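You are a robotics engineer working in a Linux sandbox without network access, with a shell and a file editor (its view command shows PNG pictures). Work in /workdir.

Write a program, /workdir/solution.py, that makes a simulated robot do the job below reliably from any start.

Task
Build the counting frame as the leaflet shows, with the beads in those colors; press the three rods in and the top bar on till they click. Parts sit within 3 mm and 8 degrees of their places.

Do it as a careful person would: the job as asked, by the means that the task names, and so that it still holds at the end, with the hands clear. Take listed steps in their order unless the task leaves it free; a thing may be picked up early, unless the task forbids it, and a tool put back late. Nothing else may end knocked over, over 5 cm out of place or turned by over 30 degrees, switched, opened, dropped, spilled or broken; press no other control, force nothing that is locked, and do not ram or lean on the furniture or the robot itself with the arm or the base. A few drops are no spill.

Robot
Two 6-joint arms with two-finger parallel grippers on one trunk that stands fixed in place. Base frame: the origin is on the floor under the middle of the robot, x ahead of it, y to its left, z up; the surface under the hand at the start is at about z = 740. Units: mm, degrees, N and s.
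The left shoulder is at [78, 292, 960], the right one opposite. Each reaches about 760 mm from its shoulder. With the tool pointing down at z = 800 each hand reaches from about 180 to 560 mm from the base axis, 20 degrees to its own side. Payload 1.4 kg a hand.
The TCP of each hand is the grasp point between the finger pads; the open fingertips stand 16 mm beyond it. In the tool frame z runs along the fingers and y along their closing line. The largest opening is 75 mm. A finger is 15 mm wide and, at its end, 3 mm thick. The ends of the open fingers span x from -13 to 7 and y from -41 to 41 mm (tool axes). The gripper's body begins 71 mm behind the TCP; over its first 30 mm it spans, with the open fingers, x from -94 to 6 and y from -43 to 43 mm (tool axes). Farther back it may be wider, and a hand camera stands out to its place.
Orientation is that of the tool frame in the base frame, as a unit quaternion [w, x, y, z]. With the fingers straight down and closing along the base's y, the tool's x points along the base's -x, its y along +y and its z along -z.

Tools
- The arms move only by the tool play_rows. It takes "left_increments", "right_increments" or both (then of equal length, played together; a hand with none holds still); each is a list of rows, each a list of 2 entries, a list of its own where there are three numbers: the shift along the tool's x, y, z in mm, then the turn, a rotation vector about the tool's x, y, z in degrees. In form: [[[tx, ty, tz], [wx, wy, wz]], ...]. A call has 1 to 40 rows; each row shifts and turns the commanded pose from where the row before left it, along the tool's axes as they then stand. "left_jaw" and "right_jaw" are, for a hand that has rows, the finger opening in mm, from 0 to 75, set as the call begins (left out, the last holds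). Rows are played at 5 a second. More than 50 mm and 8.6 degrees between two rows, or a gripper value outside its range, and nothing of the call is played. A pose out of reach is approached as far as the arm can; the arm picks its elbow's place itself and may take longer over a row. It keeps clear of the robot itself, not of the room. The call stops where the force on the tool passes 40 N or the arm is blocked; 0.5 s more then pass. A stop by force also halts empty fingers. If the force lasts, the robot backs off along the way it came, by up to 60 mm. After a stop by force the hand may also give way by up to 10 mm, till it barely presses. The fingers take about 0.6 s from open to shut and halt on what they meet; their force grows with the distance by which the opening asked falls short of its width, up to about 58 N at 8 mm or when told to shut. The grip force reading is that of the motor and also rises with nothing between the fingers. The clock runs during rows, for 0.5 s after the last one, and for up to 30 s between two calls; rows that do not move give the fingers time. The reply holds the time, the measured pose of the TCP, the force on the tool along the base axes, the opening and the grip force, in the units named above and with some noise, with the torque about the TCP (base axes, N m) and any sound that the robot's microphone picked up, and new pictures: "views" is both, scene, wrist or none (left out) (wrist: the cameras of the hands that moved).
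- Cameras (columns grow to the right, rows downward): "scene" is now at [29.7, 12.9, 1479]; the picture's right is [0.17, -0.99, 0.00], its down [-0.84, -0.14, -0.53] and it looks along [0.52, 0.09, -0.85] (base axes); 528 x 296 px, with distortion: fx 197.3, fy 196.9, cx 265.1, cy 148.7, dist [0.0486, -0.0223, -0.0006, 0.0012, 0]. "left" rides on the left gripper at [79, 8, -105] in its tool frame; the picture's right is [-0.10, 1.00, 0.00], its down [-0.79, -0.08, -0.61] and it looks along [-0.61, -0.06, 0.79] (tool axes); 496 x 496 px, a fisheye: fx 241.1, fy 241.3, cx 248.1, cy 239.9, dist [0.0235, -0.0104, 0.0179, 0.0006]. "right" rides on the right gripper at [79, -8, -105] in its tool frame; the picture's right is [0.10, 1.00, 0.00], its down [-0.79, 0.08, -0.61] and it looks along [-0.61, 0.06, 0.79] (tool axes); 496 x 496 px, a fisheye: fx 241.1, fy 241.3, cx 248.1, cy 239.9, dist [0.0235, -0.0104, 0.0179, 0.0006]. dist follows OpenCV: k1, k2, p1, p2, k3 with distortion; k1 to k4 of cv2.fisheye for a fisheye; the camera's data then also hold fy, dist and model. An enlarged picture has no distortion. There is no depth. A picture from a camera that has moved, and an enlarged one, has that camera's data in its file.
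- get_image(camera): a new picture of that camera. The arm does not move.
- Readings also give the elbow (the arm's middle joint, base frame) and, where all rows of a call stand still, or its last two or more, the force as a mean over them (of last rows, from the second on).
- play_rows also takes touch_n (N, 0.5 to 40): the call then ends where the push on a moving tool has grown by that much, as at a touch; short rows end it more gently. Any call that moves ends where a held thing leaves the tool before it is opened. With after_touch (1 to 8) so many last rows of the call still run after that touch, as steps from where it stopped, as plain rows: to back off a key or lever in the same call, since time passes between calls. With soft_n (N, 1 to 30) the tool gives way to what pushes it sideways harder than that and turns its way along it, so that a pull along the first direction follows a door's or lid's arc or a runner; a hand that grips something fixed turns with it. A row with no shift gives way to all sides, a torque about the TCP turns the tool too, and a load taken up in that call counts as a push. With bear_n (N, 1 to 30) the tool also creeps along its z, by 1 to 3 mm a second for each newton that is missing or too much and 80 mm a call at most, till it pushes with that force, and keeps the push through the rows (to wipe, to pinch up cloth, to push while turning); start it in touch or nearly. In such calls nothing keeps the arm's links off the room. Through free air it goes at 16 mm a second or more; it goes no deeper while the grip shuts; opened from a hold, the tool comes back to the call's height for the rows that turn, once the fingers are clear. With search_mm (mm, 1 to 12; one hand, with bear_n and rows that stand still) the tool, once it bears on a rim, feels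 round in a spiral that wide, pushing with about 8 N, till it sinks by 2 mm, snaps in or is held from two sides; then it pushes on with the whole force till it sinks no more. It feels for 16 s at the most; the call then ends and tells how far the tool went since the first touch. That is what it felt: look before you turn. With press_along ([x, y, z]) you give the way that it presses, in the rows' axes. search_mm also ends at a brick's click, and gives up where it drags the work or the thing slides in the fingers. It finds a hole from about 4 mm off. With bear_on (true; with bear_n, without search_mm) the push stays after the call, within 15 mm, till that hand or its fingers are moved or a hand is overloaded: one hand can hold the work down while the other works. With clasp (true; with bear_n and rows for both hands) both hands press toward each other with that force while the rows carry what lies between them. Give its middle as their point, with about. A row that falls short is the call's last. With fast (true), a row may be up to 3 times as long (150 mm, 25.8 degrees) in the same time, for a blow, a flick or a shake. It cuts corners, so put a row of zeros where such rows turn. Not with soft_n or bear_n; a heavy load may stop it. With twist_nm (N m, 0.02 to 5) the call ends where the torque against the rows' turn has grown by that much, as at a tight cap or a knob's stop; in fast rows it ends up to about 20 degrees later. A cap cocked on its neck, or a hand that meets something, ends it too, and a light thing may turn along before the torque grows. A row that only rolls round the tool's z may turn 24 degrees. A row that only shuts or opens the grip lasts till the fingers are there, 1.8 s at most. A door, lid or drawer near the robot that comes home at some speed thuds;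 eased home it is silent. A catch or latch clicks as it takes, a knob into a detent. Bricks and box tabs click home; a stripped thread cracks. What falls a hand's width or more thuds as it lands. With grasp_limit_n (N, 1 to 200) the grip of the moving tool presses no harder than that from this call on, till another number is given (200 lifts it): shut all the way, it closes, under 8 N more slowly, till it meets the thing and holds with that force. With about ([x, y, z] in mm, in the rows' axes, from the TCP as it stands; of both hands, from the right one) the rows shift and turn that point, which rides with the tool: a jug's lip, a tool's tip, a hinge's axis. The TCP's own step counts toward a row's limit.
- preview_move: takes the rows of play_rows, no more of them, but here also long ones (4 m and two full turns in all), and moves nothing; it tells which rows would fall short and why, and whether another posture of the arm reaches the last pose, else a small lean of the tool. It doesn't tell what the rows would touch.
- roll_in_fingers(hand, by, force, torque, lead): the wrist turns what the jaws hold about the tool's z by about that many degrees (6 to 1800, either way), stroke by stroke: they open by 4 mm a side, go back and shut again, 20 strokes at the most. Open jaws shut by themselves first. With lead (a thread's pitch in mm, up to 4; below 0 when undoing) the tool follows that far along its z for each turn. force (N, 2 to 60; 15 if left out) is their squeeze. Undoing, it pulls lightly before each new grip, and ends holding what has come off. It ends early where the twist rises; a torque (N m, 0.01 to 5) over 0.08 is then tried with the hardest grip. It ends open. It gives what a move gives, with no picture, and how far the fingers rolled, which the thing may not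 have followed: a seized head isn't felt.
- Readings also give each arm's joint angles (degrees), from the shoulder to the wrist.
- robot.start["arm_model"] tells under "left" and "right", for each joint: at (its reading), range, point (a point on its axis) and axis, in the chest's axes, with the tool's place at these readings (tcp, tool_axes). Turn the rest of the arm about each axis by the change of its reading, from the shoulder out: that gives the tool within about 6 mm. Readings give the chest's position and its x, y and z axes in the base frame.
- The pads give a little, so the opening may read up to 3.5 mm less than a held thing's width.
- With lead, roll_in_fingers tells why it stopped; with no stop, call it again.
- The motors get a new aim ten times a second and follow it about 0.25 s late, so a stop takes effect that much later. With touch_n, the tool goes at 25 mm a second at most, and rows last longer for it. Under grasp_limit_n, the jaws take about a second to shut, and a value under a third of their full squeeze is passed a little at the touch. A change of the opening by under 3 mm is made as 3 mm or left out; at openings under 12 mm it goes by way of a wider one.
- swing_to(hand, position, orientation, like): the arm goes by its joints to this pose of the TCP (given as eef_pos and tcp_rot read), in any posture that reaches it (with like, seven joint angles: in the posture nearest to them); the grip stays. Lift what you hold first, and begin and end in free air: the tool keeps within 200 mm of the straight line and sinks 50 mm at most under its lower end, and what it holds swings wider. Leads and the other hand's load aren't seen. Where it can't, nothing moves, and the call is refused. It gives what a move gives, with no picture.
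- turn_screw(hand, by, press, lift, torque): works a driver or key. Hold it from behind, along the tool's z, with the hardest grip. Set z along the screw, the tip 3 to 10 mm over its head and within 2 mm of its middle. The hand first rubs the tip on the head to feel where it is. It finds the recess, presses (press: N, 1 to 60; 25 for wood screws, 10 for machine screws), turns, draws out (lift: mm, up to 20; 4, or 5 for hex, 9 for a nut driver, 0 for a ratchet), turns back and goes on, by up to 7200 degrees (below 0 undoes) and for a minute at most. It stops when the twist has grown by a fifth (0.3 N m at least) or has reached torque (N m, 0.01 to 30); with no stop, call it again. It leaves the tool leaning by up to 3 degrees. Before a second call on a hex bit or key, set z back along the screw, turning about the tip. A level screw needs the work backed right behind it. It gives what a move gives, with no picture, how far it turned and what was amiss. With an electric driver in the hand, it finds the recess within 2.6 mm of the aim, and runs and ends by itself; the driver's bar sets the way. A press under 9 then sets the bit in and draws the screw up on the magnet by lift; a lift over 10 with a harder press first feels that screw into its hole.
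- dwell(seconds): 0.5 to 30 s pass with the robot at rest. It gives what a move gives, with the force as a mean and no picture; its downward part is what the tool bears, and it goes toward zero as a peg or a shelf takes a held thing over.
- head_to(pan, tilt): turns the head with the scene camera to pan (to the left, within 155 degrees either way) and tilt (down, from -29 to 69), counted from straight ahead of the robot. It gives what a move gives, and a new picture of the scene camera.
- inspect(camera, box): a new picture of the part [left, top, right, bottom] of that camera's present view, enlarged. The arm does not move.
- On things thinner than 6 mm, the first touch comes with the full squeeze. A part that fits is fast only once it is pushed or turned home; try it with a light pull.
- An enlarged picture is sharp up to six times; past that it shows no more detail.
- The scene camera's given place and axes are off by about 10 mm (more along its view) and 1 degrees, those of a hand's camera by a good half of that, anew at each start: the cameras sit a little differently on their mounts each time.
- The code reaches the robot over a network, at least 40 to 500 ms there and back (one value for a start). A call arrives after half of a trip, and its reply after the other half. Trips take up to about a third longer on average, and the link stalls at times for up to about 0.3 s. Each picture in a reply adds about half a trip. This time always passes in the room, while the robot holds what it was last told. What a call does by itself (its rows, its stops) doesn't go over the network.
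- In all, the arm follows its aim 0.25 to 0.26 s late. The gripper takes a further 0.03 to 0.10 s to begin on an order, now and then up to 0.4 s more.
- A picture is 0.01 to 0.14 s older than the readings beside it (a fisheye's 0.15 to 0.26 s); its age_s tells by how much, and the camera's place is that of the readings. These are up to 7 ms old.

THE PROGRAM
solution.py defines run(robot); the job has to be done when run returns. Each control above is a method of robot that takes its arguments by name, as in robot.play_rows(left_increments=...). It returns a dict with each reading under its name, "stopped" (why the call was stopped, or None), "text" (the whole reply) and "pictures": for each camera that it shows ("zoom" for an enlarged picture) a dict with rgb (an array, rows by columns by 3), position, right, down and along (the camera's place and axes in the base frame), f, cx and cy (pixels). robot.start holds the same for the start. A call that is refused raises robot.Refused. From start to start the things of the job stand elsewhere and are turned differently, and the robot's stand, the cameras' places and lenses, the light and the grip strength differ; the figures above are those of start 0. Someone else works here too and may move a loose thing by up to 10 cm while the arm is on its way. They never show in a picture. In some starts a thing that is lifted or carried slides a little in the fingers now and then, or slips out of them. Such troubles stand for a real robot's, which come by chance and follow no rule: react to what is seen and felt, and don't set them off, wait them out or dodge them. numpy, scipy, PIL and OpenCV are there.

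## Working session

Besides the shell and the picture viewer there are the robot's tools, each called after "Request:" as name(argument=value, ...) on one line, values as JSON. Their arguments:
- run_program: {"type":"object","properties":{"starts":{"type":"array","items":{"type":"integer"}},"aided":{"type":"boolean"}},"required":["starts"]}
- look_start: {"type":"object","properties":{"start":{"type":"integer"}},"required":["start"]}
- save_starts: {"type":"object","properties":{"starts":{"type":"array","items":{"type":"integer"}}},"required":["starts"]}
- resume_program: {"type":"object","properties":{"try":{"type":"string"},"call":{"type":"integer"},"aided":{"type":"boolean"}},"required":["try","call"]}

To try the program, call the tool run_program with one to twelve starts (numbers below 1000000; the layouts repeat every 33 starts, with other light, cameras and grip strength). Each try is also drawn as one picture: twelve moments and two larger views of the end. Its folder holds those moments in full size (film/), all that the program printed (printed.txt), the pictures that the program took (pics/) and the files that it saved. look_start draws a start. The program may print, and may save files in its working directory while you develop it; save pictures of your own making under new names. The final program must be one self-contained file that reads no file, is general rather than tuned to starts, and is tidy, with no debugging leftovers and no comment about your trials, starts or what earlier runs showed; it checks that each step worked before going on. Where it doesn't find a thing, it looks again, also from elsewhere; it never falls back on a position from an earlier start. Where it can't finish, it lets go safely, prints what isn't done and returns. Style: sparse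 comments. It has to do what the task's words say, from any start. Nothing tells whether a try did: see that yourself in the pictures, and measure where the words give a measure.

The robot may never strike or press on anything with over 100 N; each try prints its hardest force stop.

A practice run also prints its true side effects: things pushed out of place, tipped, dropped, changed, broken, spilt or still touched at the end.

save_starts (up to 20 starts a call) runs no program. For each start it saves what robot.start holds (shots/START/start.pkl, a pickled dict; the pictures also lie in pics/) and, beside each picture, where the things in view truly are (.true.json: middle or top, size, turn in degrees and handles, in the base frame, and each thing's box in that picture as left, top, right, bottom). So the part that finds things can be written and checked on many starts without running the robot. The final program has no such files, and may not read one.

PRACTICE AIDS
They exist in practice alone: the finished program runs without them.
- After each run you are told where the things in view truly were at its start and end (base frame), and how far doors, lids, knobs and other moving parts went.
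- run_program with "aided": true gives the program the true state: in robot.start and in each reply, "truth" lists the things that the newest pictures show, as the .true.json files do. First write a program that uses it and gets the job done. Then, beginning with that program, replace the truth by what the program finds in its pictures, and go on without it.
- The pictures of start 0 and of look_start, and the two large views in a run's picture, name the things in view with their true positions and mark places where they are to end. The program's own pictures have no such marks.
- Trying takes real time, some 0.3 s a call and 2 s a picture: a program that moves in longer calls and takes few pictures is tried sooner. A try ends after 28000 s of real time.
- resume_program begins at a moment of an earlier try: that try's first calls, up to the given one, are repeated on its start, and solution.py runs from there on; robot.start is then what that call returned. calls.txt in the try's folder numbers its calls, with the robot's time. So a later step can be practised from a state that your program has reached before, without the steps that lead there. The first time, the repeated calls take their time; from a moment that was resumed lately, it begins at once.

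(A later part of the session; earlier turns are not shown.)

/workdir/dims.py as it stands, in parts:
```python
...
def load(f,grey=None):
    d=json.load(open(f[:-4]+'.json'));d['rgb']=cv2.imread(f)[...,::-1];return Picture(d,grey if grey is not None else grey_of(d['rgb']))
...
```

```bash
cd /workdir && cat src/c_vision.py src/d_models.py
```

```text
# ---------------------------------------------------------------- pictures

# hue from, hue to, least and most saturation, least brightness (grey is 1)
COLOURS = {
    "red": (-14, 11, 0.42, 2, 0.15),
    "blue": (210, 255, 0.40, 2, 0.15),
    "green": (98, 150, 0.36, 2, 0.15),
    "yellow": (41, 64, 0.52, 2, 0.30),
    "orange": (13, 29, 0.56, 2, 0.30),
    "brown": (13, 31, 0.47, 2, 0.20),
    "tan": (27, 62, 0.19, 0.64, 0.42),
    "white": (0, 360, -1, 0.17, 0.85),
}


def ramp(x, width):
    return np.clip(0.5 + x / width, 0, 1)


def likeness(rgb, colour):
    hsv = cv2.cvtColor(rgb, cv2.COLOR_RGB2HSV)
    h, s, v = hsv[..., 0], hsv[..., 1], hsv[..., 2]
    if colour == "black":
        return ramp(0.55 - v, 0.2) * ramp(0.12 - s * v, 0.06)
    h0, h1, s0, s1, v0 = COLOURS[colour]
    hue = 1.0 if h1 - h0 >= 360 else ramp((h1 - h0) / 2 - np.abs(wrap(h - (h0 + h1) / 2)), 5)
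    return hue * ramp(s - s0, 0.12) * ramp(s1 - s, 0.1) * ramp(v - v0, 0.15)


def grey_of(rgb):
    rgb = rgb.reshape(-1, 3).astype(np.float32)
    top = rgb.max(1)
    dull = (top > 70) & (top < 245) & (top - rgb.min(1) < 0.2 * top)
    return np.median(rgb[dull & (rgb[:, 1] < 0.527 * (rgb[:, 0] + rgb[:, 2]))], 0)


class Picture:
    def __init__(self, data, grey):
        self.rgb = cv2.GaussianBlur(data["rgb"].astype(np.float32), (0, 0), 0.7) / grey
        self.size = np.array(self.rgb.shape[1::-1])
        self.f = np.array([data["f"], data.get("fy", data["f"])])
        self.c = np.array([data["cx"], data["cy"]])
        self.lens, self.k = data.get("model"), data.get("dist")
        u, _, vt = np.linalg.svd(np.array([data["right"], data["down"], data["along"]]).T)
        self.read = frame(data["position"], u @ vt)
        self.pose = self.read

    def bend(self, r):
        k, r2 = self.k, r * r
        if self.lens == "fisheye":
            return 1 + r2 * (k[0] + r2 * (k[1] + r2 * (k[2] + r2 * k[3])))
        return 1 + r2 * (k[0] + r2 * k[1]) if self.lens else np.ones_like(r)

    def pixels(self, P):
        """Pixels of points given in the camera's frame."""
        side = norm(P[..., :2], axis=-1) + 1e-9
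        if self.lens == "fisheye":
            r = np.arctan2(side, P[..., 2])
        else:
            r = side / np.maximum(P[..., 2], 1e-3)
        return P[..., :2] * (r * self.bend(np.minimum(r, 1.5)) / side)[..., None] * self.f + self.c

    def rays(self, uv):
        u = (np.asarray(uv, float) - self.c) / self.f
        r = bent = norm(u, axis=-1) + 1e-9
        for _ in range(8):
            r = bent / self.bend(r)
        angle = r if self.lens == "fisheye" else np.arctan(r)
        return np.concatenate([u * (np.sin(angle) / bent)[..., None], np.cos(angle)[..., None]], -1)

    def project(self, P):
        return self.pixels(carry(inv(self.pose), P))

    def on_level(self, uv, z):
        d = self.rays(uv) @ self.pose[:3, :3].T
        return self.pose[:3, 3] + d * (z - self.pose[2, 3]) / np.minimum(d[..., 2:], -1e-3)

    def shows(self, uv, rim=3):
        inside = ((uv >= rim) & (uv < self.size - 1 - rim)).all(-1)
        return inside & (norm(uv - self.c, axis=-1) < 272) if self.lens == "fisheye" else inside

    def sample(self, uv):
        return cv2.remap(self.rgb, uv.astype(np.float32), None, cv2.INTER_LINEAR,
                         borderMode=cv2.BORDER_REPLICATE)


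class Edge:
    """The outline of a convex body or, given the way it faces, the rim of a flat patch or hole."""

    def __init__(self, points, colour, solid=0, facing=None, hole=False, heights=None, dense=1.0):
        self.points, self.colour, self.solid = points, colour, solid
        self.facing, self.hole, self.heights, self.dense = facing, hole, heights, dense
        self.centre = points.mean(0)

    def samples(self, eye, f):
        """Points along the edge, and points a little off the coloured side."""
        if self.facing is not None and unit(eye - self.centre) @ self.facing < 0.15:
            return np.zeros((2, 0, 3))
        along = unit(self.centre - eye)
        across = aligning(UP, along)[:, :2]
        d = self.points - eye
        plane = (d @ across) / np.maximum(d @ along, 1.0)[:, None]
        ring = cv2.convexHull(plane.astype(np.float32) * 1000, returnPoints=False).ravel()
        if len(ring) < 3:
            return np.zeros((2, 0, 3))
        a, b = d[ring], d[np.roll(ring, -1)]
        normals = unit(np.cross(a, b)) * (1 if self.hole else -1)
        normals *= np.sign(np.sum(np.cross(a, b) @ along))
        ends = np.cumsum(norm(unit(b) - unit(a), axis=1))
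        n = int(np.clip(self.dense * ends[-1] * f / 5, 14, 90 * self.dense))
        at = (np.arange(n) + 0.5) / n * ends[-1]
        i = np.searchsorted(ends, at)
        begins = np.r_[0, ends[:-1]]
        s = ((at - begins[i]) / (ends[i] - begins[i]))[:, None]
        ra, rb = norm(a[i], axis=1)[:, None], norm(b[i], axis=1)[:, None]
        s = s * ra / (s * ra + (1 - s) * rb)
        P = eye + a[i] * (1 - s) + b[i] * s
        keep = np.ones(n, bool)
        if self.heights:
            keep = (P[:, 2] > self.heights[0]) & (P[:, 2] < self.heights[1])
        return np.array([P, P + normals[i] * 0.1])[:, keep]


def visible_edges(pic, model, T, screens):
    """Unhidden edge points of a model at T (camera frame), their pixels, normals and colours."""
    eye = inv(T)[:3, 3]
    parts = [e.samples(eye, pic.f[0]) for e in model.edges]
    P, Q = np.concatenate(parts, 1)
    index = np.repeat(np.arange(len(parts)), [p.shape[1] for p in parts])
    C = carry(T, P)
    uv = pic.pixels(C)
    keep = pic.shows(uv) & (C[:, 2] > 15)
    own = np.array([e.solid for e in model.edges])[index]
    for i, solid in enumerate(model.solids):
        keep &= (own == i) | ~solid.hides(eye, P, 0.4)
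    for solid, to_solid, margin in screens:
        if keep.any():
            keep[keep] = ~solid.hides(to_solid[:3, 3], carry(to_solid, C[keep]), margin)
    normal = unit(pic.pixels(carry(T, Q[keep])) - uv[keep])
    return P[keep], uv[keep], normal, np.array([e.colour for e in model.edges])[index[keep]]


def find_edges(pic, uv, normal, colours, reach):
    """How far along each normal its edge lies (px), and how well it shows."""
    pitch = max(0.5, reach.max() / 28)
    half, gap = max(1, round(1.0 / pitch)), max(1, round(2.0 / pitch))
    n = int(np.ceil(reach.max() / pitch)) + gap + 1
    t = np.arange(-n, n + 1) * pitch
    line = uv[:, None] + t[:, None] * normal[:, None]
    side = normal[:, None, ::-1] * [1, -1]
    rgb = (pic.sample(line - side) + pic.sample(line) + pic.sample(line + side)) / 3
    change = np.roll(rgb, half, 1) - np.roll(rgb, -half, 1)
    strength = norm(change, axis=2)
    score = np.zeros_like(strength)
    for colour in set(colours):
        k = colours == colour
        like = likeness(rgb[k], colour)
        inner, outer = np.roll(like, gap, 1), np.roll(like, -gap, 1)
        if colour in ("white", "black"):
            strength[k] = np.maximum(change[k].sum(2) * (0.6 if colour == "white" else -0.6), 0)
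            outer = outer * 0.3
        score[k] = strength[k] / (strength[k] + 0.25) * inner * (1 - 0.8 * outer)
    peak = (strength >= np.roll(strength, 1, 1)) & (strength > np.roll(strength, -1, 1))
    score *= peak & (np.abs(t) <= reach[:, None])
    best = (score * np.exp(-0.7 * (t / reach[:, None]) ** 2)).argmax(1).clip(1, 2 * n - 1)
    rows = np.arange(len(uv))
    a, b, c = (strength[rows, best + i] for i in (-1, 0, 1))
    offset = t[best] + pitch * np.clip(0.5 * (a - c) / np.minimum(a - 2 * b + c, -1e-6), -1, 1)
    return offset, np.clip((score[rows, best] - 0.04) / 0.3, 0, 1)


class Fit:
    """A model's pose in the camera's frame, fitted to the edges in pictures from one place."""

    def __init__(self, pics, model, T, spread, screens=(), reach=6.0):
        guess, prior = T, np.diag(1 / np.array(spread, float) ** 2)
        self.pose, self.share, self.count, self.info = T, 0.0, 0, np.zeros((6, 6))
        reaches = [reach * 0.6 ** i for i in range(8) if reach * 0.6 ** i > 1.2] + [1.2, 1.0]
        for mm in reaches:
            found = [self.measure(pic, model, T, screens, mm) for pic in pics]
            if not any(found):
                return
            J, offset, weight, scale = (np.concatenate(x) for x in zip(*filter(None, found)))
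            drift, v = step_of(inv(guess) @ T), np.zeros(6)
            for width in (0.7, 0.45, 0.3, 0.2, 0.2):
                soft = np.maximum(scale * width, 0.45)
                w = weight / (1 + ((offset - J @ v) / soft) ** 2) ** 2 / (2 * soft) ** 2
                info = J.T @ (J * w[:, None])
                v = np.linalg.solve(info + prior, J.T @ (w * offset) - prior @ drift)
            T = T @ step(v)
        hit = (weight > 0.15) & (np.abs(offset - J @ v) < np.maximum(0.9, 0.45 * scale))
        self.pose, self.share, self.count = T, hit.mean(), int(hit.sum())
        self.info = info * min(1.0, 60 / max(self.count, 1))

    @staticmethod
    def measure(pic, model, T, screens, mm):
        P, uv, normal, colours = visible_edges(pic, model, T, screens)
        if len(P) < 6:
            return None
        scale = np.maximum(mm * pic.f[0] / norm(carry(T, P), axis=1), 2.0)
        offset, weight = find_edges(pic, uv, normal, colours, scale)
        J = [((pic.pixels(carry(T @ step(e * 0.02), P)) - uv) * normal).sum(1) / 0.02
             for e in np.eye(6)]
        return np.transpose(J), offset, weight, scale


# ---------------------------------------------------------------- the kit and the gripper

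PLATE, SHOULDER, NECK, POST_TOP = 24.0, 101.0, 140.0, 152.0
PITCH, POST_X, DOT_Y = 42.0, 80.0, -31.0
ROD, ROD_FOOT = 139.0, 9.0
RACK_PITCH, RACK_FLOOR, RACK_TOP = 44.0, 4.0, 26.0
COLUMNS = ("red", "blue", "green")
HALF_HEIGHT = {"bead": 8.0, "beam": 6.0, "bar": 8.5, "rod": ROD / 2, "foot": 0.0, "rack": 0.0}


class Model:
    """Edges to see it by, solids that hide things, and balls that fill it."""

    def __init__(self, edges, solids, balls=()):
        self.edges, self.solids = edges, [Solid(s) for s in solids]
        self.balls = np.vstack(balls) if len(balls) else np.zeros((0, 4))


def balls_in(low, high, r=5.0):
    spans = [np.linspace(a + r, b - r, int(np.ceil((b - a - 2 * r) / 9)) + 1)
             for a, b in zip(low, high)]
    P = block(spans[0], spans[1], spans[2][-1:])
    return np.c_[P, np.full(len(P), r + 0.5)]


def balls_up(x, z0, z1, r):
    z = np.linspace(z0 + r, z1 - r, int((z1 - z0) / 6))
    return np.c_[np.full(len(z), x), np.zeros(len(z)), z, np.full(len(z), r + 0.5)]


def bead_model(colour):
    arc = np.linspace(0, np.pi / 2, 5)
    profile = [(12 + 5 * np.sin(a), s * (3 + 5 * np.cos(a))) for s in (-1, 1) for a in arc]
    edges = [Edge(lathe(profile, n=48), colour)]
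    edges += [Edge(circle(6.5, s * 6.7), colour, facing=s * UP, hole=True) for s in (-1, 1)]
    solid = lathe([(14, -8), (17, -4), (17, 4), (14, 8)], n=12)
    return Model(edges, [solid], [np.c_[circle(9, 0, n=8), np.full(8, 8.5)]])


def rod_model():
    h = ROD / 2
    profile = [(3.5, -h), (6, 4 - h), (6, h - 4), (3.5, h)]
    return Model([Edge(lathe(profile), "tan", dense=2)], [lathe(profile, n=8)],
                 [balls_up(0, -h, h, 6)])


def beam_model():
    edges = []
    for s in (-1, 1):
        edges.append(Edge(oblong(95, 14, 6 * s), "white", facing=s * UP, dense=2))
        for x, r in ((-POST_X, 8.5), (-PITCH, 6.5), (0, 6.5), (PITCH, 6.5), (POST_X, 8.5)):
            edges.append(Edge(circle(r, 6 * s, x), "white", facing=s * UP, hole=True))
    return Model(edges, [block((-95, 95), (-14, 14), (-6, 6))],
                 [balls_in((-95, -14, -6), (95, 14, 6))])


def bar_model():
    body = block((-95, 95), (-14, 14), (-8.5, 8.5))
    return Model([Edge(body, "orange", dense=2.5)], [body],
                 [balls_in((-95, -14, -8.5), (95, 14, 8.5))])


def rack_model():
    body = block((-62, 62), (-18, 18), (0, RACK_TOP))
    return Model([Edge(body, "brown", dense=2)], [body],
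                 [balls_in((-62, -18, 0), (62, 18, RACK_TOP))])


def foot_model():
    edges = [Edge(block((-100, 100), (-45, 45), (9, PLATE)), "tan", dense=2)]
    solids = [block((-100, 100), (-45, 45), (0, PLATE))]
    balls = [balls_in((-100, -45, 0), (100, 45, PLATE))]
    for x in (-POST_X, POST_X):
        for r, z0, z1 in ((10, PLATE, SHOULDER), (8, SHOULDER, NECK), (5, NECK, POST_TOP)):
            profile = [(r, z0), (r, z1 - 1), (r - 1, z1)]
            span = (z0 + (1 if z0 > PLATE else -1), z1 + (1 if z1 == POST_TOP else -2))
            edges.append(Edge(lathe(profile, x), "brown", len(solids), heights=span))
            solids.append(lathe(profile[:2], x, n=10))
            balls.append(balls_up(x, z0 - r, z1 + r / 3, r))
    for i, colour in enumerate(COLUMNS):
        x = (i - 1) * PITCH
        edges.append(Edge(circle(6.1, PLATE, x), "tan", facing=UP, hole=True))
        edges.append(Edge(circle(6.8, PLATE, x, DOT_Y), colour, facing=UP))
    return Model(edges, solids, balls)


def finger_parts(gap):
    """Tip, middle and root of both fingers; a section is z, least x, inner y and thickness."""
    sections = [(16, -4.1, 0, 2.8), (-8, -24.3, 0.5, 7.7), (-45, -57.4, 4.5, 21.8), (-63, -94, 3, 27)]
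    corners = [np.array([[x, y, z], [7.8, 0, z], [7.8, t, z], [x, y + 2.5, z]])
               for z, x, y, t in sections]
    return [(np.vstack(corners[i:i + 2]) + [0, gap / 2, 0]) * [1, s, 1]
            for s in (-1, 1) for i in range(3)]


def finger_model(gap):
    spans = [(-7, 30), (-44, -9), None] * 2
    return Model([Edge(p, "black", heights=s, dense=2)
                  for p, s in zip(finger_parts(gap), spans) if s], [])


HAND_SOLIDS = {}


def hand_solids(gap):
    """Fingers, palm, motor and wrist, and last the camera's stalk and the camera."""
    gap = round(gap)
    if gap not in HAND_SOLIDS:
        wide = max(45, gap / 2 + 27)
        HAND_SOLIDS[gap] = [Solid(p) for p in finger_parts(gap) + [
            block((-94, 8), (-wide, wide), (-63, -76)),
            block((-94, 6), (-45, 45), (-76, -102)),
            lathe([(31, -100), (31, -135), (62, -140), (62, -205)], -44, n=10),
            block((-20, 80), (-13, 13), (-109, -121)),
            carry(frame((86, 0, -115), spin(1, -38)), block((-13, 13), (-21, 21), (-13, 13)))]]
    return HAND_SOLIDS[gap]


MODELS = {"rod": rod_model(), "beam": beam_model(), "bar": bar_model(), "rack": rack_model(),
          "foot": foot_model(), **{c: bead_model(c) for c in COLUMNS + ("yellow",)}}
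```

```bash
cd /workdir && cat src/e_arm.py && cat e4.py
```

```text
# ---------------------------------------------------------------- arms

DOWN = np.diag([-1.0, 1.0, -1.0])
UPPER, FORE, KINK = 264.0, np.hypot(245, 60), np.degrees(np.arctan2(60, 245))
LIMITS = np.array([[-148, 173], [-88, 118], [2, 175], [-88, 88], [2, 178], [-118, 118]], float)
FRICTION = np.array([0.2, 0.6, 0.5, 0.3, 0.3, 0.25])
WOBBLE = np.array([0.7, 0.7, 0.7, 0.18, 0.18, 0.18])


def chain(hand, q):
    """The tool's pose, and the shoulder, elbow and two wrist points."""
    s = SIDE[hand]
    R = spin(2, -s * q[0])
    points = [np.array([60, 300 * s, 960]) + R[:, 0] * 20]
    for angle, link in ((q[1], (0, 0, UPPER)), (q[2] - 90, (245, 0, 60)), (q[3] - 90, (0, 0, -74))):
        R = R @ spin(1, angle)
        points.append(points[-1] + R @ link)
    R = R @ spin(0, s * (q[4] - 90)) @ spin(2, s * q[5])
    return frame(points[-1] + R @ (-44, 0, -166.3), R @ DOWN), points


def solve(hand, T):
    """Joint angles for a pose, and the reach to spare (below zero where there is none)."""
    s = SIDE[hand]
    w = T[:3, 3] - 166.3 * T[:3, 2] - 44 * T[:3, 0] - (60, 300 * s, 960)
    yaw = np.degrees(np.arctan2(w[1], w[0]))
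    M = spin(2, -yaw) @ T[:3, :3] @ DOWN
    pitch = np.arctan2(M[0, 2], M[2, 2])
    r, z = np.hypot(w[0], w[1]) - 20 + 74 * np.sin(pitch), w[2] + 74 * np.cos(pitch)
    span = np.hypot(r, z)
    d = np.clip(span, 30, UPPER + FORE - 1e-6)
    lift = np.degrees(np.arctan2(r, z) - np.arccos((UPPER**2 + d * d - FORE**2) / (2 * UPPER * d)))
    bend = 180 + KINK - np.degrees(np.arccos((UPPER**2 + FORE**2 - d * d) / (2 * UPPER * FORE)))
    q = np.array([-s * yaw, lift, bend, np.degrees(pitch) - lift - bend + 180,
                  90 - s * np.degrees(np.arcsin(np.clip(M[1, 2], -1, 1))),
                  s * np.degrees(np.arctan2(M[1, 0], M[1, 1]))])
    room = min((q - LIMITS[:, 0]).min(), (LIMITS[:, 1] - q).min())
    return q, min(UPPER + FORE - span, 4 * (room - 3))


def weight_on(hand, q):
    """Rough torques of the arm's own weight on its joints (N m)."""
    T, p = chain(hand, q)
    masses = np.array([1.1, 0.95, 0.4, 0.9])[:, None] * 9.81e-3
    centres = np.array(p[1:] + [carry(T, (-44, 0, -130))])
    out = spin(2, -SIDE[hand] * q[0])
    arms = [((centres[i:] - p[i]) * masses[i:]).sum(0) @ out[:, 0] for i in range(3)]
    return np.r_[0, arms, -SIDE[hand] * masses[3, 0] * ((centres[3] - p[3]) @ out[:, 1]), 0]


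def tool_turn(yaw, tilt):
    """Fingers down and closing level, leaning by tilt toward the heading yaw."""
    return spin(2, yaw) @ spin(1, -tilt) @ DOWN


def pose_read(reply, hand):
    w, x, y, z = reply[hand + "_tcp_rot"]
    return frame(reply[hand + "_eef_pos"], Rotation.from_quat([x, y, z, w]).as_matrix())


class Belief:
    """One Gaussian over the errors of arms and cameras and the places of things."""

    def __init__(self):
        self.x, self.P = np.zeros(0), np.zeros((0, 0))

    def add(self, spread):
        n, k = len(self.x), len(spread)
        self.x, self.P = np.r_[self.x, np.zeros(k)], np.pad(self.P, (0, k))
        index = np.arange(n, n + k)
        self.forget(index, spread)
        return index

    def forget(self, index, spread, keep=0.0):
        self.x[index] *= keep
        self.P[index] *= keep
        self.P[:, index] *= keep
        self.P[index, index] += (1 - keep**2) * np.square(spread)

    def surprise(self, index, J, r):
        S = J @ self.P[np.ix_(index, index)] @ J.T + np.eye(len(r))
        return r @ np.linalg.solve(S, r)

    def update(self, index, J, r):
        """Takes in that J times the change of x[index] is r, with unit noise."""
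        PJ = self.P[:, index] @ J.T
        K = PJ @ np.linalg.inv(J @ PJ[index] + np.eye(len(r)))
        self.x += K @ r
        self.P -= K @ PJ.T
        self.P = (self.P + self.P.T) / 2


class Head:
    name = "scene"

    def __init__(self, start, belief):
        self.belief, self.index = belief, belief.add([7, 7, 14, 0.8, 0.8, 0.8])
        self.grey = grey_of(start["pictures"]["scene"]["rgb"])

    def camera(self, read, x):
        return read @ step(x)


class Arm:
    """One arm. Its poses are true ones: the readings put right by what the camera has shown."""

    def __init__(self, name, robot, belief):
        self.name, self.robot, self.belief = name, robot, belief
        self.index = belief.add([2] * 6 + [0.01, 0.15, 0.2, 0.5, 0.5, 0.01]
                                + [4, 4, 8, 0.5, 0.5, 0.5] + list(WOBBLE))
        belief.x[self.index[6:12]] = (0, 0.08, 0.1, 0.4, 0.3, 0)
        data = robot.start["pictures"][name]
        self.grey = grey_of(data["rgb"])
        self.nominal = inv(pose_read(robot.start, name)) @ Picture(data, self.grey).read
        self.lag, self.order = np.zeros(6), 75.0
        self.held, self.grip = None, None
        self.q = solve(name, pose_read(robot.start, name))[0]
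        self.take_in(robot.start)

    def take_in(self, reply):
        q = solve(self.name, pose_read(reply, self.name))[0]
        self.belief.forget(self.index[18:], WOBBLE, np.exp(-norm(q - self.q) / 25))
        self.q, self.reply = q, reply
        self.gap = max(reply[self.name + "_gripper_width"], 0.0)

    def tool(self, q, x):
        sag = x[6:12] * weight_on(self.name, q)
        return chain(self.name, q + x[:6] + sag)[0] @ step(x[18:])

    def camera(self, read, x):
        q = solve(self.name, read @ inv(self.nominal))[0]
        return self.tool(q, x) @ self.nominal @ step(x[12:18])

    @property
    def mount(self):
        return self.nominal @ step(self.belief.x[self.index[12:18]])

    @property
    def pose(self):
        return self.tool(self.q, self.belief.x[self.index])

    def joints(self, T):
        """The readings at which the tool truly is at T, and the reach to spare."""
        x = self.belief.x[self.index]
        q, spare = solve(self.name, T @ inv(step(x[18:])))
        q = q - x[:6] - x[6:12] * weight_on(self.name, q)
        return q, min(spare, 4 * min((q - LIMITS[:, 0]).min() - 2, (LIMITS[:, 1] - q).min() - 2),
                      spare + 4 * min(q[2] - KINK - 8, 0))

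    def rows_through(self, qs):
        """Rows through these readings, each led by the lag that friction will cause."""
        last, before = chain(self.name, self.q + self.lag)[0], self.q
        rows = []
        for q in qs:
            self.lag = np.clip(self.lag + 3 * (q - before), -FRICTION, FRICTION)
            aim = chain(self.name, q + self.lag)[0]
            size = step_of(inv(last) @ aim)
            n = int(max(norm(size[:3]) / 48, norm(size[3:]) / 8.3)) + 1
            for T in [between(last, aim, (i + 1) / n) for i in range(n)]:
                v = step_of(inv(last) @ T)
                rows.append([v[:3].tolist(), v[3:].tolist()])
                last = T
            before = q
        return rows

    def play(self, rows, jaw=None, **options):
        if jaw is not None:
            self.order = options[self.name + "_jaw"] = float(np.clip(jaw, 0, 75))
        for i in range(0, len(rows), 40):
            self.take_in(self.robot.play_rows(**{self.name + "_increments": rows[i:i + 40]}, **options))
            if self.reply["stopped"]:
                self.lag[:] = 0
                break
        return self.reply

    def wait(self, rows=2, **options):
        return self.play([[[0, 0, 0], [0, 0, 0]]] * rows, **options)

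    def line(self, T, pace=12.0, **options):
        """Goes straight to T by so many mm a row."""
        start = self.pose
        size = step_of(inv(start) @ T)
        n = int(max(norm(size[:3]) / pace, norm(size[3:]) / 5)) + 1
        qs = [self.joints(between(start, T, (i + 1) / n))[0] for i in range(n)]
        return self.play(self.rows_through(qs), **options)

    def miss(self, T, about=(0, 0, 0)):
        return carry(T, about) - carry(self.pose, about)

    def settle(self, T, within=1.0, about=(0, 0, 0), tries=5):
        """Corrects till a point of the tool is where T puts it; height counts half."""
        for _ in range(tries):
            if norm(self.miss(T, about) * (1, 1, 0.5)) < within:
                return True
            if self.line(T)["stopped"]:
                break
        return False


np.set_printoptions(precision=1,suppress=True,linewidth=200)
def run(robot):
    B=Belief();a=Arm('right',robot,B);b=Arm('left',robot,B)
    b.line(frame((240,420,1000),tool_turn(30,0)),30);a.line(frame((240,-420,1000),tool_turn(-30,0)),30)
    r=robot.head_to(pan=-6,tilt=60)
    for box in([130,85,410,243],[150,95,290,174],[260,95,400,174],[130,150,290,240],[250,150,410,240]): robot.inspect(camera='scene',box=box)
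    rng=np.random.default_rng(1);out=[]
    for a,s in((a,1),(b,-1)):
      for i in range(8):
        T=frame(np.array([400,-30*s,880])+rng.uniform(-25,25,3)*[1,1,.5],tool_turn(s*(80+rng.uniform(-10,10)),20+rng.uniform(-5,5)))
        a.line(raised(T,40),30);e=[a.miss(raised(T,40))]
        for z in(20,10,4,0): a.line(raised(T,z),6);e.append(a.miss(raised(T,z)))
        a.line(raised(T,-40),8);e.append(a.miss(raised(T,-40)))
        for k in range(3): a.line(raised(T,-40));e.append(a.miss(raised(T,-40)))
        out.append(e);a.line(raised(T,60),30)
      a.line(frame((240,-420*s,1000),tool_turn(-30*s,0)),30)
      print(np.sqrt(np.mean(np.square(out),0)).tolist().__repr__()[:0],np.sqrt(np.mean(np.square(out),0)).T,np.mean(out,0).T);out=[]
```

View /workdir/start0/pics/000_scene.png

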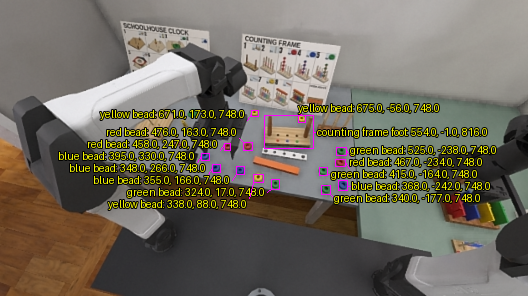

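```bash
cd /workdir && ls runs/* | head -80; cat start0/pics/000_scene.json; cat shots/0/pics/*scene*.true.json | head -60; cat dims.py | head -50; cat mont.py
```

```text
runs/002_start1:
pics

runs/003_start0:
calls.txt
film
film.png
pics
printed.txt
solution.py

runs/004_start0:
calls.txt
film
film.png
log.pkl
pics
printed.txt
solution.py

runs/005_start0:
calls.txt
film
film.png
log.pkl
pics
printed.txt
solution.py

runs/006_start0:
calls.txt
film
film.png
log.pkl
pics
printed.txt
solution.py

runs/007_start3:
calls.txt
film
film.png
pics
printed.txt
solution.py
{"position": [29.7, 12.9, 1479.0], "right": [0.1678, -0.9858, 0.0], "down": [-0.8367, -0.1424, -0.5289], "along": [0.5214, 0.0887, -0.8487], "f": 197.3, "cx": 265.1, "cy": 148.7, "fy": 196.9, "dist": [0.0486, -0.0223, -0.0006, 0.0012, 0], "model": "radial", "age_s": 0.097}{"time_s": 0.0, "things": [{"name": "counting frame foot", "centre": [554.0, -1.0, 816.0], "size": [200.0, 90.0, 152.0], "yaw": -83.0, "tilt": 0, "foot_top_z": [740.0, 892.0], "box": [264, 115, 313, 148]}, {"name": "red bead", "centre": [458.0, 247.0, 748.0], "size": [34.0, 34.0, 16.0], "yaw": 142.0, "tilt": 0, "foot_top_z": [740.0, 756.0], "box": [224, 143, 230, 150]}, {"name": "red bead", "centre": [476.0, 163.0, 748.0], "size": [34.0, 34.0, 16.0], "yaw": 104.0, "tilt": 0, "foot_top_z": [740.0, 756.0], "box": [243, 142, 252, 150]}, {"name": "red bead", "centre": [467.0, -234.0, 748.0], "size": [34.0, 34.0, 16.0], "yaw": -144.0, "tilt": 0, "foot_top_z": [740.0, 756.0], "box": [335, 159, 345, 166]}, {"name": "red bead", "centre": [539.0, 263.0, 748.0], "size": [34.0, 34.0, 16.0], "yaw": -167.0, "tilt": 0, "foot_top_z": [740.0, 756.0]}, {"name": "blue bead", "centre": [348.0, 266.0, 748.0], "size": [34.0, 34.0, 16.0], "yaw": 99.0, "tilt": 0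, "foot_top_z": [740.0, 756.0], "box": [212, 164, 220, 172]}, {"name": "blue bead", "centre": [368.0, -242.0, 748.0], "size": [34.0, 34.0, 16.0], "yaw": 130.0, "tilt": 0, "foot_top_z": [740.0, 756.0], "box": [338, 180, 347, 190]}, {"name": "blue bead", "centre": [395.0, 330.0, 748.0], "size": [34.0, 34.0, 16.0], "yaw": 119.0, "tilt": 0, "foot_top_z": [740.0, 756.0], "box": [201, 153, 209, 160]}, {"name": "blue bead", "centre": [355.0, 166.0, 748.0], "size": [34.0, 34.0, 16.0], "yaw": 140.0, "tilt": 0, "foot_top_z": [740.0, 756.0], "box": [236, 166, 244, 174]}, {"name": "green bead", "centre": [324.0, 17.0, 748.0], "size": [34.0, 34.0, 16.0], "yaw": 152.0, "tilt": 0, "foot_top_z": [740.0, 756.0], "box": [271, 179, 279, 189]}, {"name": "green bead", "centre": [415.0, -164.0, 748.0], "size": [34.0, 34.0, 16.0], "yaw": 47.0, "tilt": 0, "foot_top_z": [740.0, 756.0], "box": [319, 167, 327, 175]}, {"name": "green bead", "centre": [525.0, -238.0, 748.0], "size": [34.0, 34.0, 16.0], "yaw": -179.0, "tilt": 0, "foot_top_z": [740.0, 756.0], "box": [336, 147, 346, 155]}, {"name": "green bead", "centre": [340.0, -177.0, 748.0], "size": [34.0, 34.0, 16.0], "yaw": 151.0, "tilt": 0, "foot_top_z": [740.0, 756.0], "box": [321, 185, 330, 194]}, {"name": "yellow bead", "centre": [675.0, -56.0, 748.0], "size": [34.0, 34.0, 16.0], "yaw": -36.0, "tilt": 0, "foot_top_z": [740.0, 756.0], "box": [298, 115, 305, 122]}, {"name": "yellow bead", "centre": [338.0, 88.0, 748.0], "size": [34.0, 34.0, 16.0], "yaw": -169.0, "tilt": 0, "foot_top_z": [740.0, 756.0], "box": [253, 174, 263, 182]}, {"name": "yellow bead", "centre": [671.0, 173.0, 748.0], "size": [34.0, 34.0, 16.0], "yaw": 24.0, "tilt": 0, "foot_top_z": [740.0, 756.0], "box": [251, 110, 258, 116]}]}import sys,pickle,json,glob
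for f in('src/a_geom.py','src/c_vision.py'): exec(open(f).read())
np.set_printoptions(precision=2,suppress=True,linewidth=200)
class M:
    def __init__(s,e,so): s.edges=e;s.solids=[Solid(x) for x in so]
D=dict(fz=20,sole=4,pitch=44,post=82,r1=10.5,z1=100,r2=8.5,z2=140,r3=5,hole=6.2,dot=7,doty=25,fy=45,fx=100,
 bx=82,bh1=9,bh2=7,bp=44,tx=95,ty=16,tz=18,rx=70,ry=20,rz=26,rp=50,rr=6,rt=140,rc=2.5,bf=5,bz=16,bhole=6.5,bd=1.3,br=17)
def foot(d):
    e=[Edge(block((-d['fx'],d['fx']),(-d['fy'],d['fy']),(d['sole'],d['fz'])),'tan',dense=2)];so=[block((-100,100),(-45,45),(0,d['fz']))]
    for x in(-d['post'],d['post']):
        for r,z0,z1 in((d['r1'],d['fz'],d['z1']),(d['r2'],d['z1'],d['z2']),(d['r3'],d['z2'],152)):
            e.append(Edge(lathe([(r,z0),(r,z1-1),(r-1,z1)],x),'brown',len(so)));so.append(lathe([(r,z0),(r,z1-1)],x,n=12))
    for i,c in enumerate(('red','blue','green')):
        e.append(Edge(circle(d['hole'],d['fz'],(i-1)*d['pitch']),'tan',facing=UP,hole=True))
        e.append(Edge(circle(d['dot'],d['fz'],(i-1)*d['pitch'],-d['doty']),c,facing=UP))
    return M(e,so)
def beam(d):
    e=[Edge(oblong(95,14,12),'white',facing=UP,dense=2)]
    for x,r in((-d['bx'],d['bh1']),(d['bx'],d['bh1']),(-d['bp'],d['bh2']),(0,d['bh2']),(d['bp'],d['bh2'])): e.append(Edge(circle(r,12,x),'white',facing=UP,hole=True))
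    return M(e,[block((-95,95),(-14,14),(0,12))])
def bar(d):
    b=block((-d['tx'],d['tx']),(-d['ty'],d['ty']),(0,d['tz']));return M([Edge(b,'orange',dense=2)],[b])
def rack(d):
    b=block((-d['rx'],d['rx']),(-d['ry'],d['ry']),(0,d['rz']));e=[Edge(b,'brown',dense=2)];so=[b]
    for x in(-d['rp'],0,d['rp']):
        e.append(Edge(lathe([(d['rr'],d['rz']),(d['rr'],d['rt']-d['rc']*1.6),(d['rr']-d['rc'],d['rt'])],x),'tan',len(so),heights=(d['rz']+3,999)));so.append(lathe([(6,d['rz']),(6,d['rt'])],x,n=8))
    return M(e,so)
def bead(d,c):
    f=d['bf'];pr=[(d['br']-f+f*np.sin(a),z0+s*f*np.cos(a)) for z0,s in((f,-1),(16-f,1)) for a in np.linspace(0,np.pi/2,5)]
    return M([Edge(lathe(pr),c)],[lathe(pr,n=8)])
def draw(pic,model,T,screens=(),img=None,sc=1,mm=1.5):
    if img is None: img=cv2.resize((np.clip(pic.rgb*.6,0,1)*255).astype(np.uint8)[...,::-1],None,fx=sc,fy=sc,interpolation=cv2.INTER_CUBIC).copy()
    P,uv,n,c=visible_edges(pic,model,T,screens)
    if len(P)<3: return img
    scale=np.maximum(mm*pic.f[0]/norm(carry(T,P),axis=1),2);o,w=find_edges(pic,uv,n,c,scale)
    for a,b,oo,ww,s in zip(uv,n,o,w,scale):
        ok=ww>.15 and abs(oo)<max(.9,.3*s)
        cv2.circle(img,tuple((((a+.5)*sc-.5)*16).astype(int)),16,(0,255,0) if ok else (255,0,255),-1,cv2.LINE_AA,4)
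    return img
def load(f,grey=None):
    d=json.load(open(f[:-4]+'.json'));d['rgb']=cv2.imread(f)[...,::-1];return Picture(d,grey if grey is not None else grey_of(d['rgb']))
if __name__=='__main__':
    g=load('runs/003_start0/pics/000_scene.png');g=grey_of(cv2.imread('runs/003_start0/pics/000_scene.png')[...,::-1])
    p=load('runs/003_start0/pics/006_zoom.png',g)
    for n,uv,z in(('foot',[[109,86],[286,165]],760),('beam',[[111,180],[258,204]],752),('bar',[[70,202],[238,272]],758),('rack',[[334,91],[411,101]],766)): print(n,p.on_level(np.array(uv),z))
    img=None
    for m,T in((foot(D),flat(554,-1,740,-83)),):
        F=Fit([p],m,inv(p.pose)@T,[20,20,20,2,2,5],reach=20);print(F.share,step_of(p.pose@F.pose));img=draw(p,m,F.pose,img=img,sc=3)
    cv2.imwrite('tmp/m.png',img)
import sys,cv2,numpy as np
# mont.py cols scale files...
cols=int(sys.argv[1]);sc=float(sys.argv[2]);fs=sys.argv[3:]
ims=[]
for f in fs:
    i=cv2.imread(f); i=cv2.resize(i,None,fx=sc,fy=sc,interpolation=cv2.INTER_CUBIC if sc>1 else cv2.INTER_AREA)
    cv2.putText(i,f.split('/')[-1][:-4],(3,14),0,.5,(255,0,255),1); ims.append(i)
H=max(i.shape[0] for i in ims);W=max(i.shape[1] for i in ims)
rows=(len(ims)+cols-1)//cols
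m=np.zeros((rows*H,cols*W,3),np.uint8)
for k,i in enumerate(ims): m[k//cols*H:k//cols*H+i.shape[0],k%cols*W:k%cols*W+i.shape[1]]=i
cv2.imwrite('/workdir/tmp/m.png',m)
```

```bash
cd /workdir && ls runs/007_start3/pics && cat runs/007_start3/printed.txt | cut -c1-300 | head -20 && python3 mont.py 2 1 runs/007_start3/pics/00[1-9]*.png && cat runs/007_start3/pics/*4_zoom.json; python3 - <<'E'
import json,glob,numpy as np
for s in range(20):
    th={}
    for f in glob.glob(f'shots/{s}/pics/*.true.json'):
        for t in json.load(open(f))['things']: th[(t['name'],tuple(t['centre']))]=t
    r=sorted([round(min(np.hypot(c[0]-60,c[1]-300),np.hypot(c[0]-60,c[1]+300))) for (n,c) in th if 'bead' in n])
    f=[(c,t['yaw']) for (n,c),t in th.items() if 'foot' in n]
    print(s,len(r),r[-4:],f)
E
```

```text
000_left.json
000_left.png
000_right.json
000_right.png
000_scene.json
000_scene.png
004_scene.json
004_scene.png
005_zoom.json
005_zoom.png
006_zoom.json
006_zoom.png
007_zoom.json
007_zoom.png
008_zoom.json
008_zoom.png
009_zoom.json
009_zoom.png
 [[1.  0.8 0.6 0.6 0.7 0.6 1.1 1.4 1.1]
 [0.8 0.9 0.7 0.7 0.6 0.5 0.7 0.6 1. ]
 [2.2 1.5 1.  1.2 0.7 0.9 1.8 1.3 1.7]] [[ 0.6  0.2  0.3 -0.2  0.4 -0.1  0.7 -0.5 -0.1]
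 [-0.2  0.3  0.1  0.1 -0.2  0.2  0.1 -0.  -0.3]
 [-2.  -1.2  0.3  0.1 -0.  -0.5  1.5  0.7 -0.1]]
 [[1.  0.9 0.5 0.7 0.7 0.6 0.8 0.9 1.5]
 [0.8 0.5 0.4 0.4 0.7 0.9 1.  0.5 0.6]
 [2.4 1.2 0.5 0.8 0.8 1.2 1.8 1.1 1.6]] [[-0.6  0.2  0.3  0.1  0.1  0.2  0.4  0.7 -0.7]
 [ 0.2  0.1 -0.1  0.1 -0.4  0.5 -0.7 -0.2  0.3]
 [-2.1 -0.8 -0.1  0.5  0.5 -0.9  1.4  0.8  0. ]]
0 15 [469, 480, 624, 662] [((554.0, -1.0, 816.0), -83.0)]
1 14 [515, 584, 606, 645] [((549.0, -64.0, 816.0), -91.0)]
2 15 [433, 473, 576, 582] [((468.0, -60.0, 816.0), -87.0)]
3 15 [490, 506, 540, 554] [((527.0, 141.0, 816.0), -99.0)]
4 15 [628, 630, 633, 650] [((551.0, -205.0, 816.0), -94.0)]
5 15 [483, 500, 502, 567] [((545.0, -24.0, 816.0), -84.0)]
6 15 [568, 588, 598, 601] [((520.0, -100.0, 816.0), -90.0)]
7 15 [517, 532, 557, 566] [((473.0, -202.0, 816.0), -96.0)]
8 15 [592, 610, 649, 685] [((570.0, -100.0, 816.0), -90.0)]
9 15 [505, 522, 573, 579] [((554.0, -106.0, 816.0), 113.0)]
10 15 [501, 554, 563, 579] [((499.0, -123.0, 816.0), -91.0)]
11 15 [562, 575, 576, 612] [((512.0, -64.0, 816.0), -92.0)]
12 15 [396, 451, 535, 589] [((472.0, -77.0, 816.0), -92.0)]
13 15 [519, 535, 549, 591] [((491.0, -100.0, 816.0), -94.0)]
14 14 [519, 591, 603, 614] [((516.0, -68.0, 816.0), -89.0)]
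15 15 [540, 557, 564, 578] [((474.0, -75.0, 816.0), -103.0)]
16 14 [418, 534, 558, 580] [((470.0, -50.0, 816.0), -90.0)]
17 15 [631, 633, 633, 659] [((550.0, -50.0, 816.0), 91.0)]
18 15 [489, 531, 533, 568] [((459.0, 15.0, 816.0), -93.0)]
19 15 [502, 544, 546, 590] [((456.0, -145.0, 816.0), -94.0)]cat: 'runs/007_start3/pics/*4_zoom.json': No such file or directory
```

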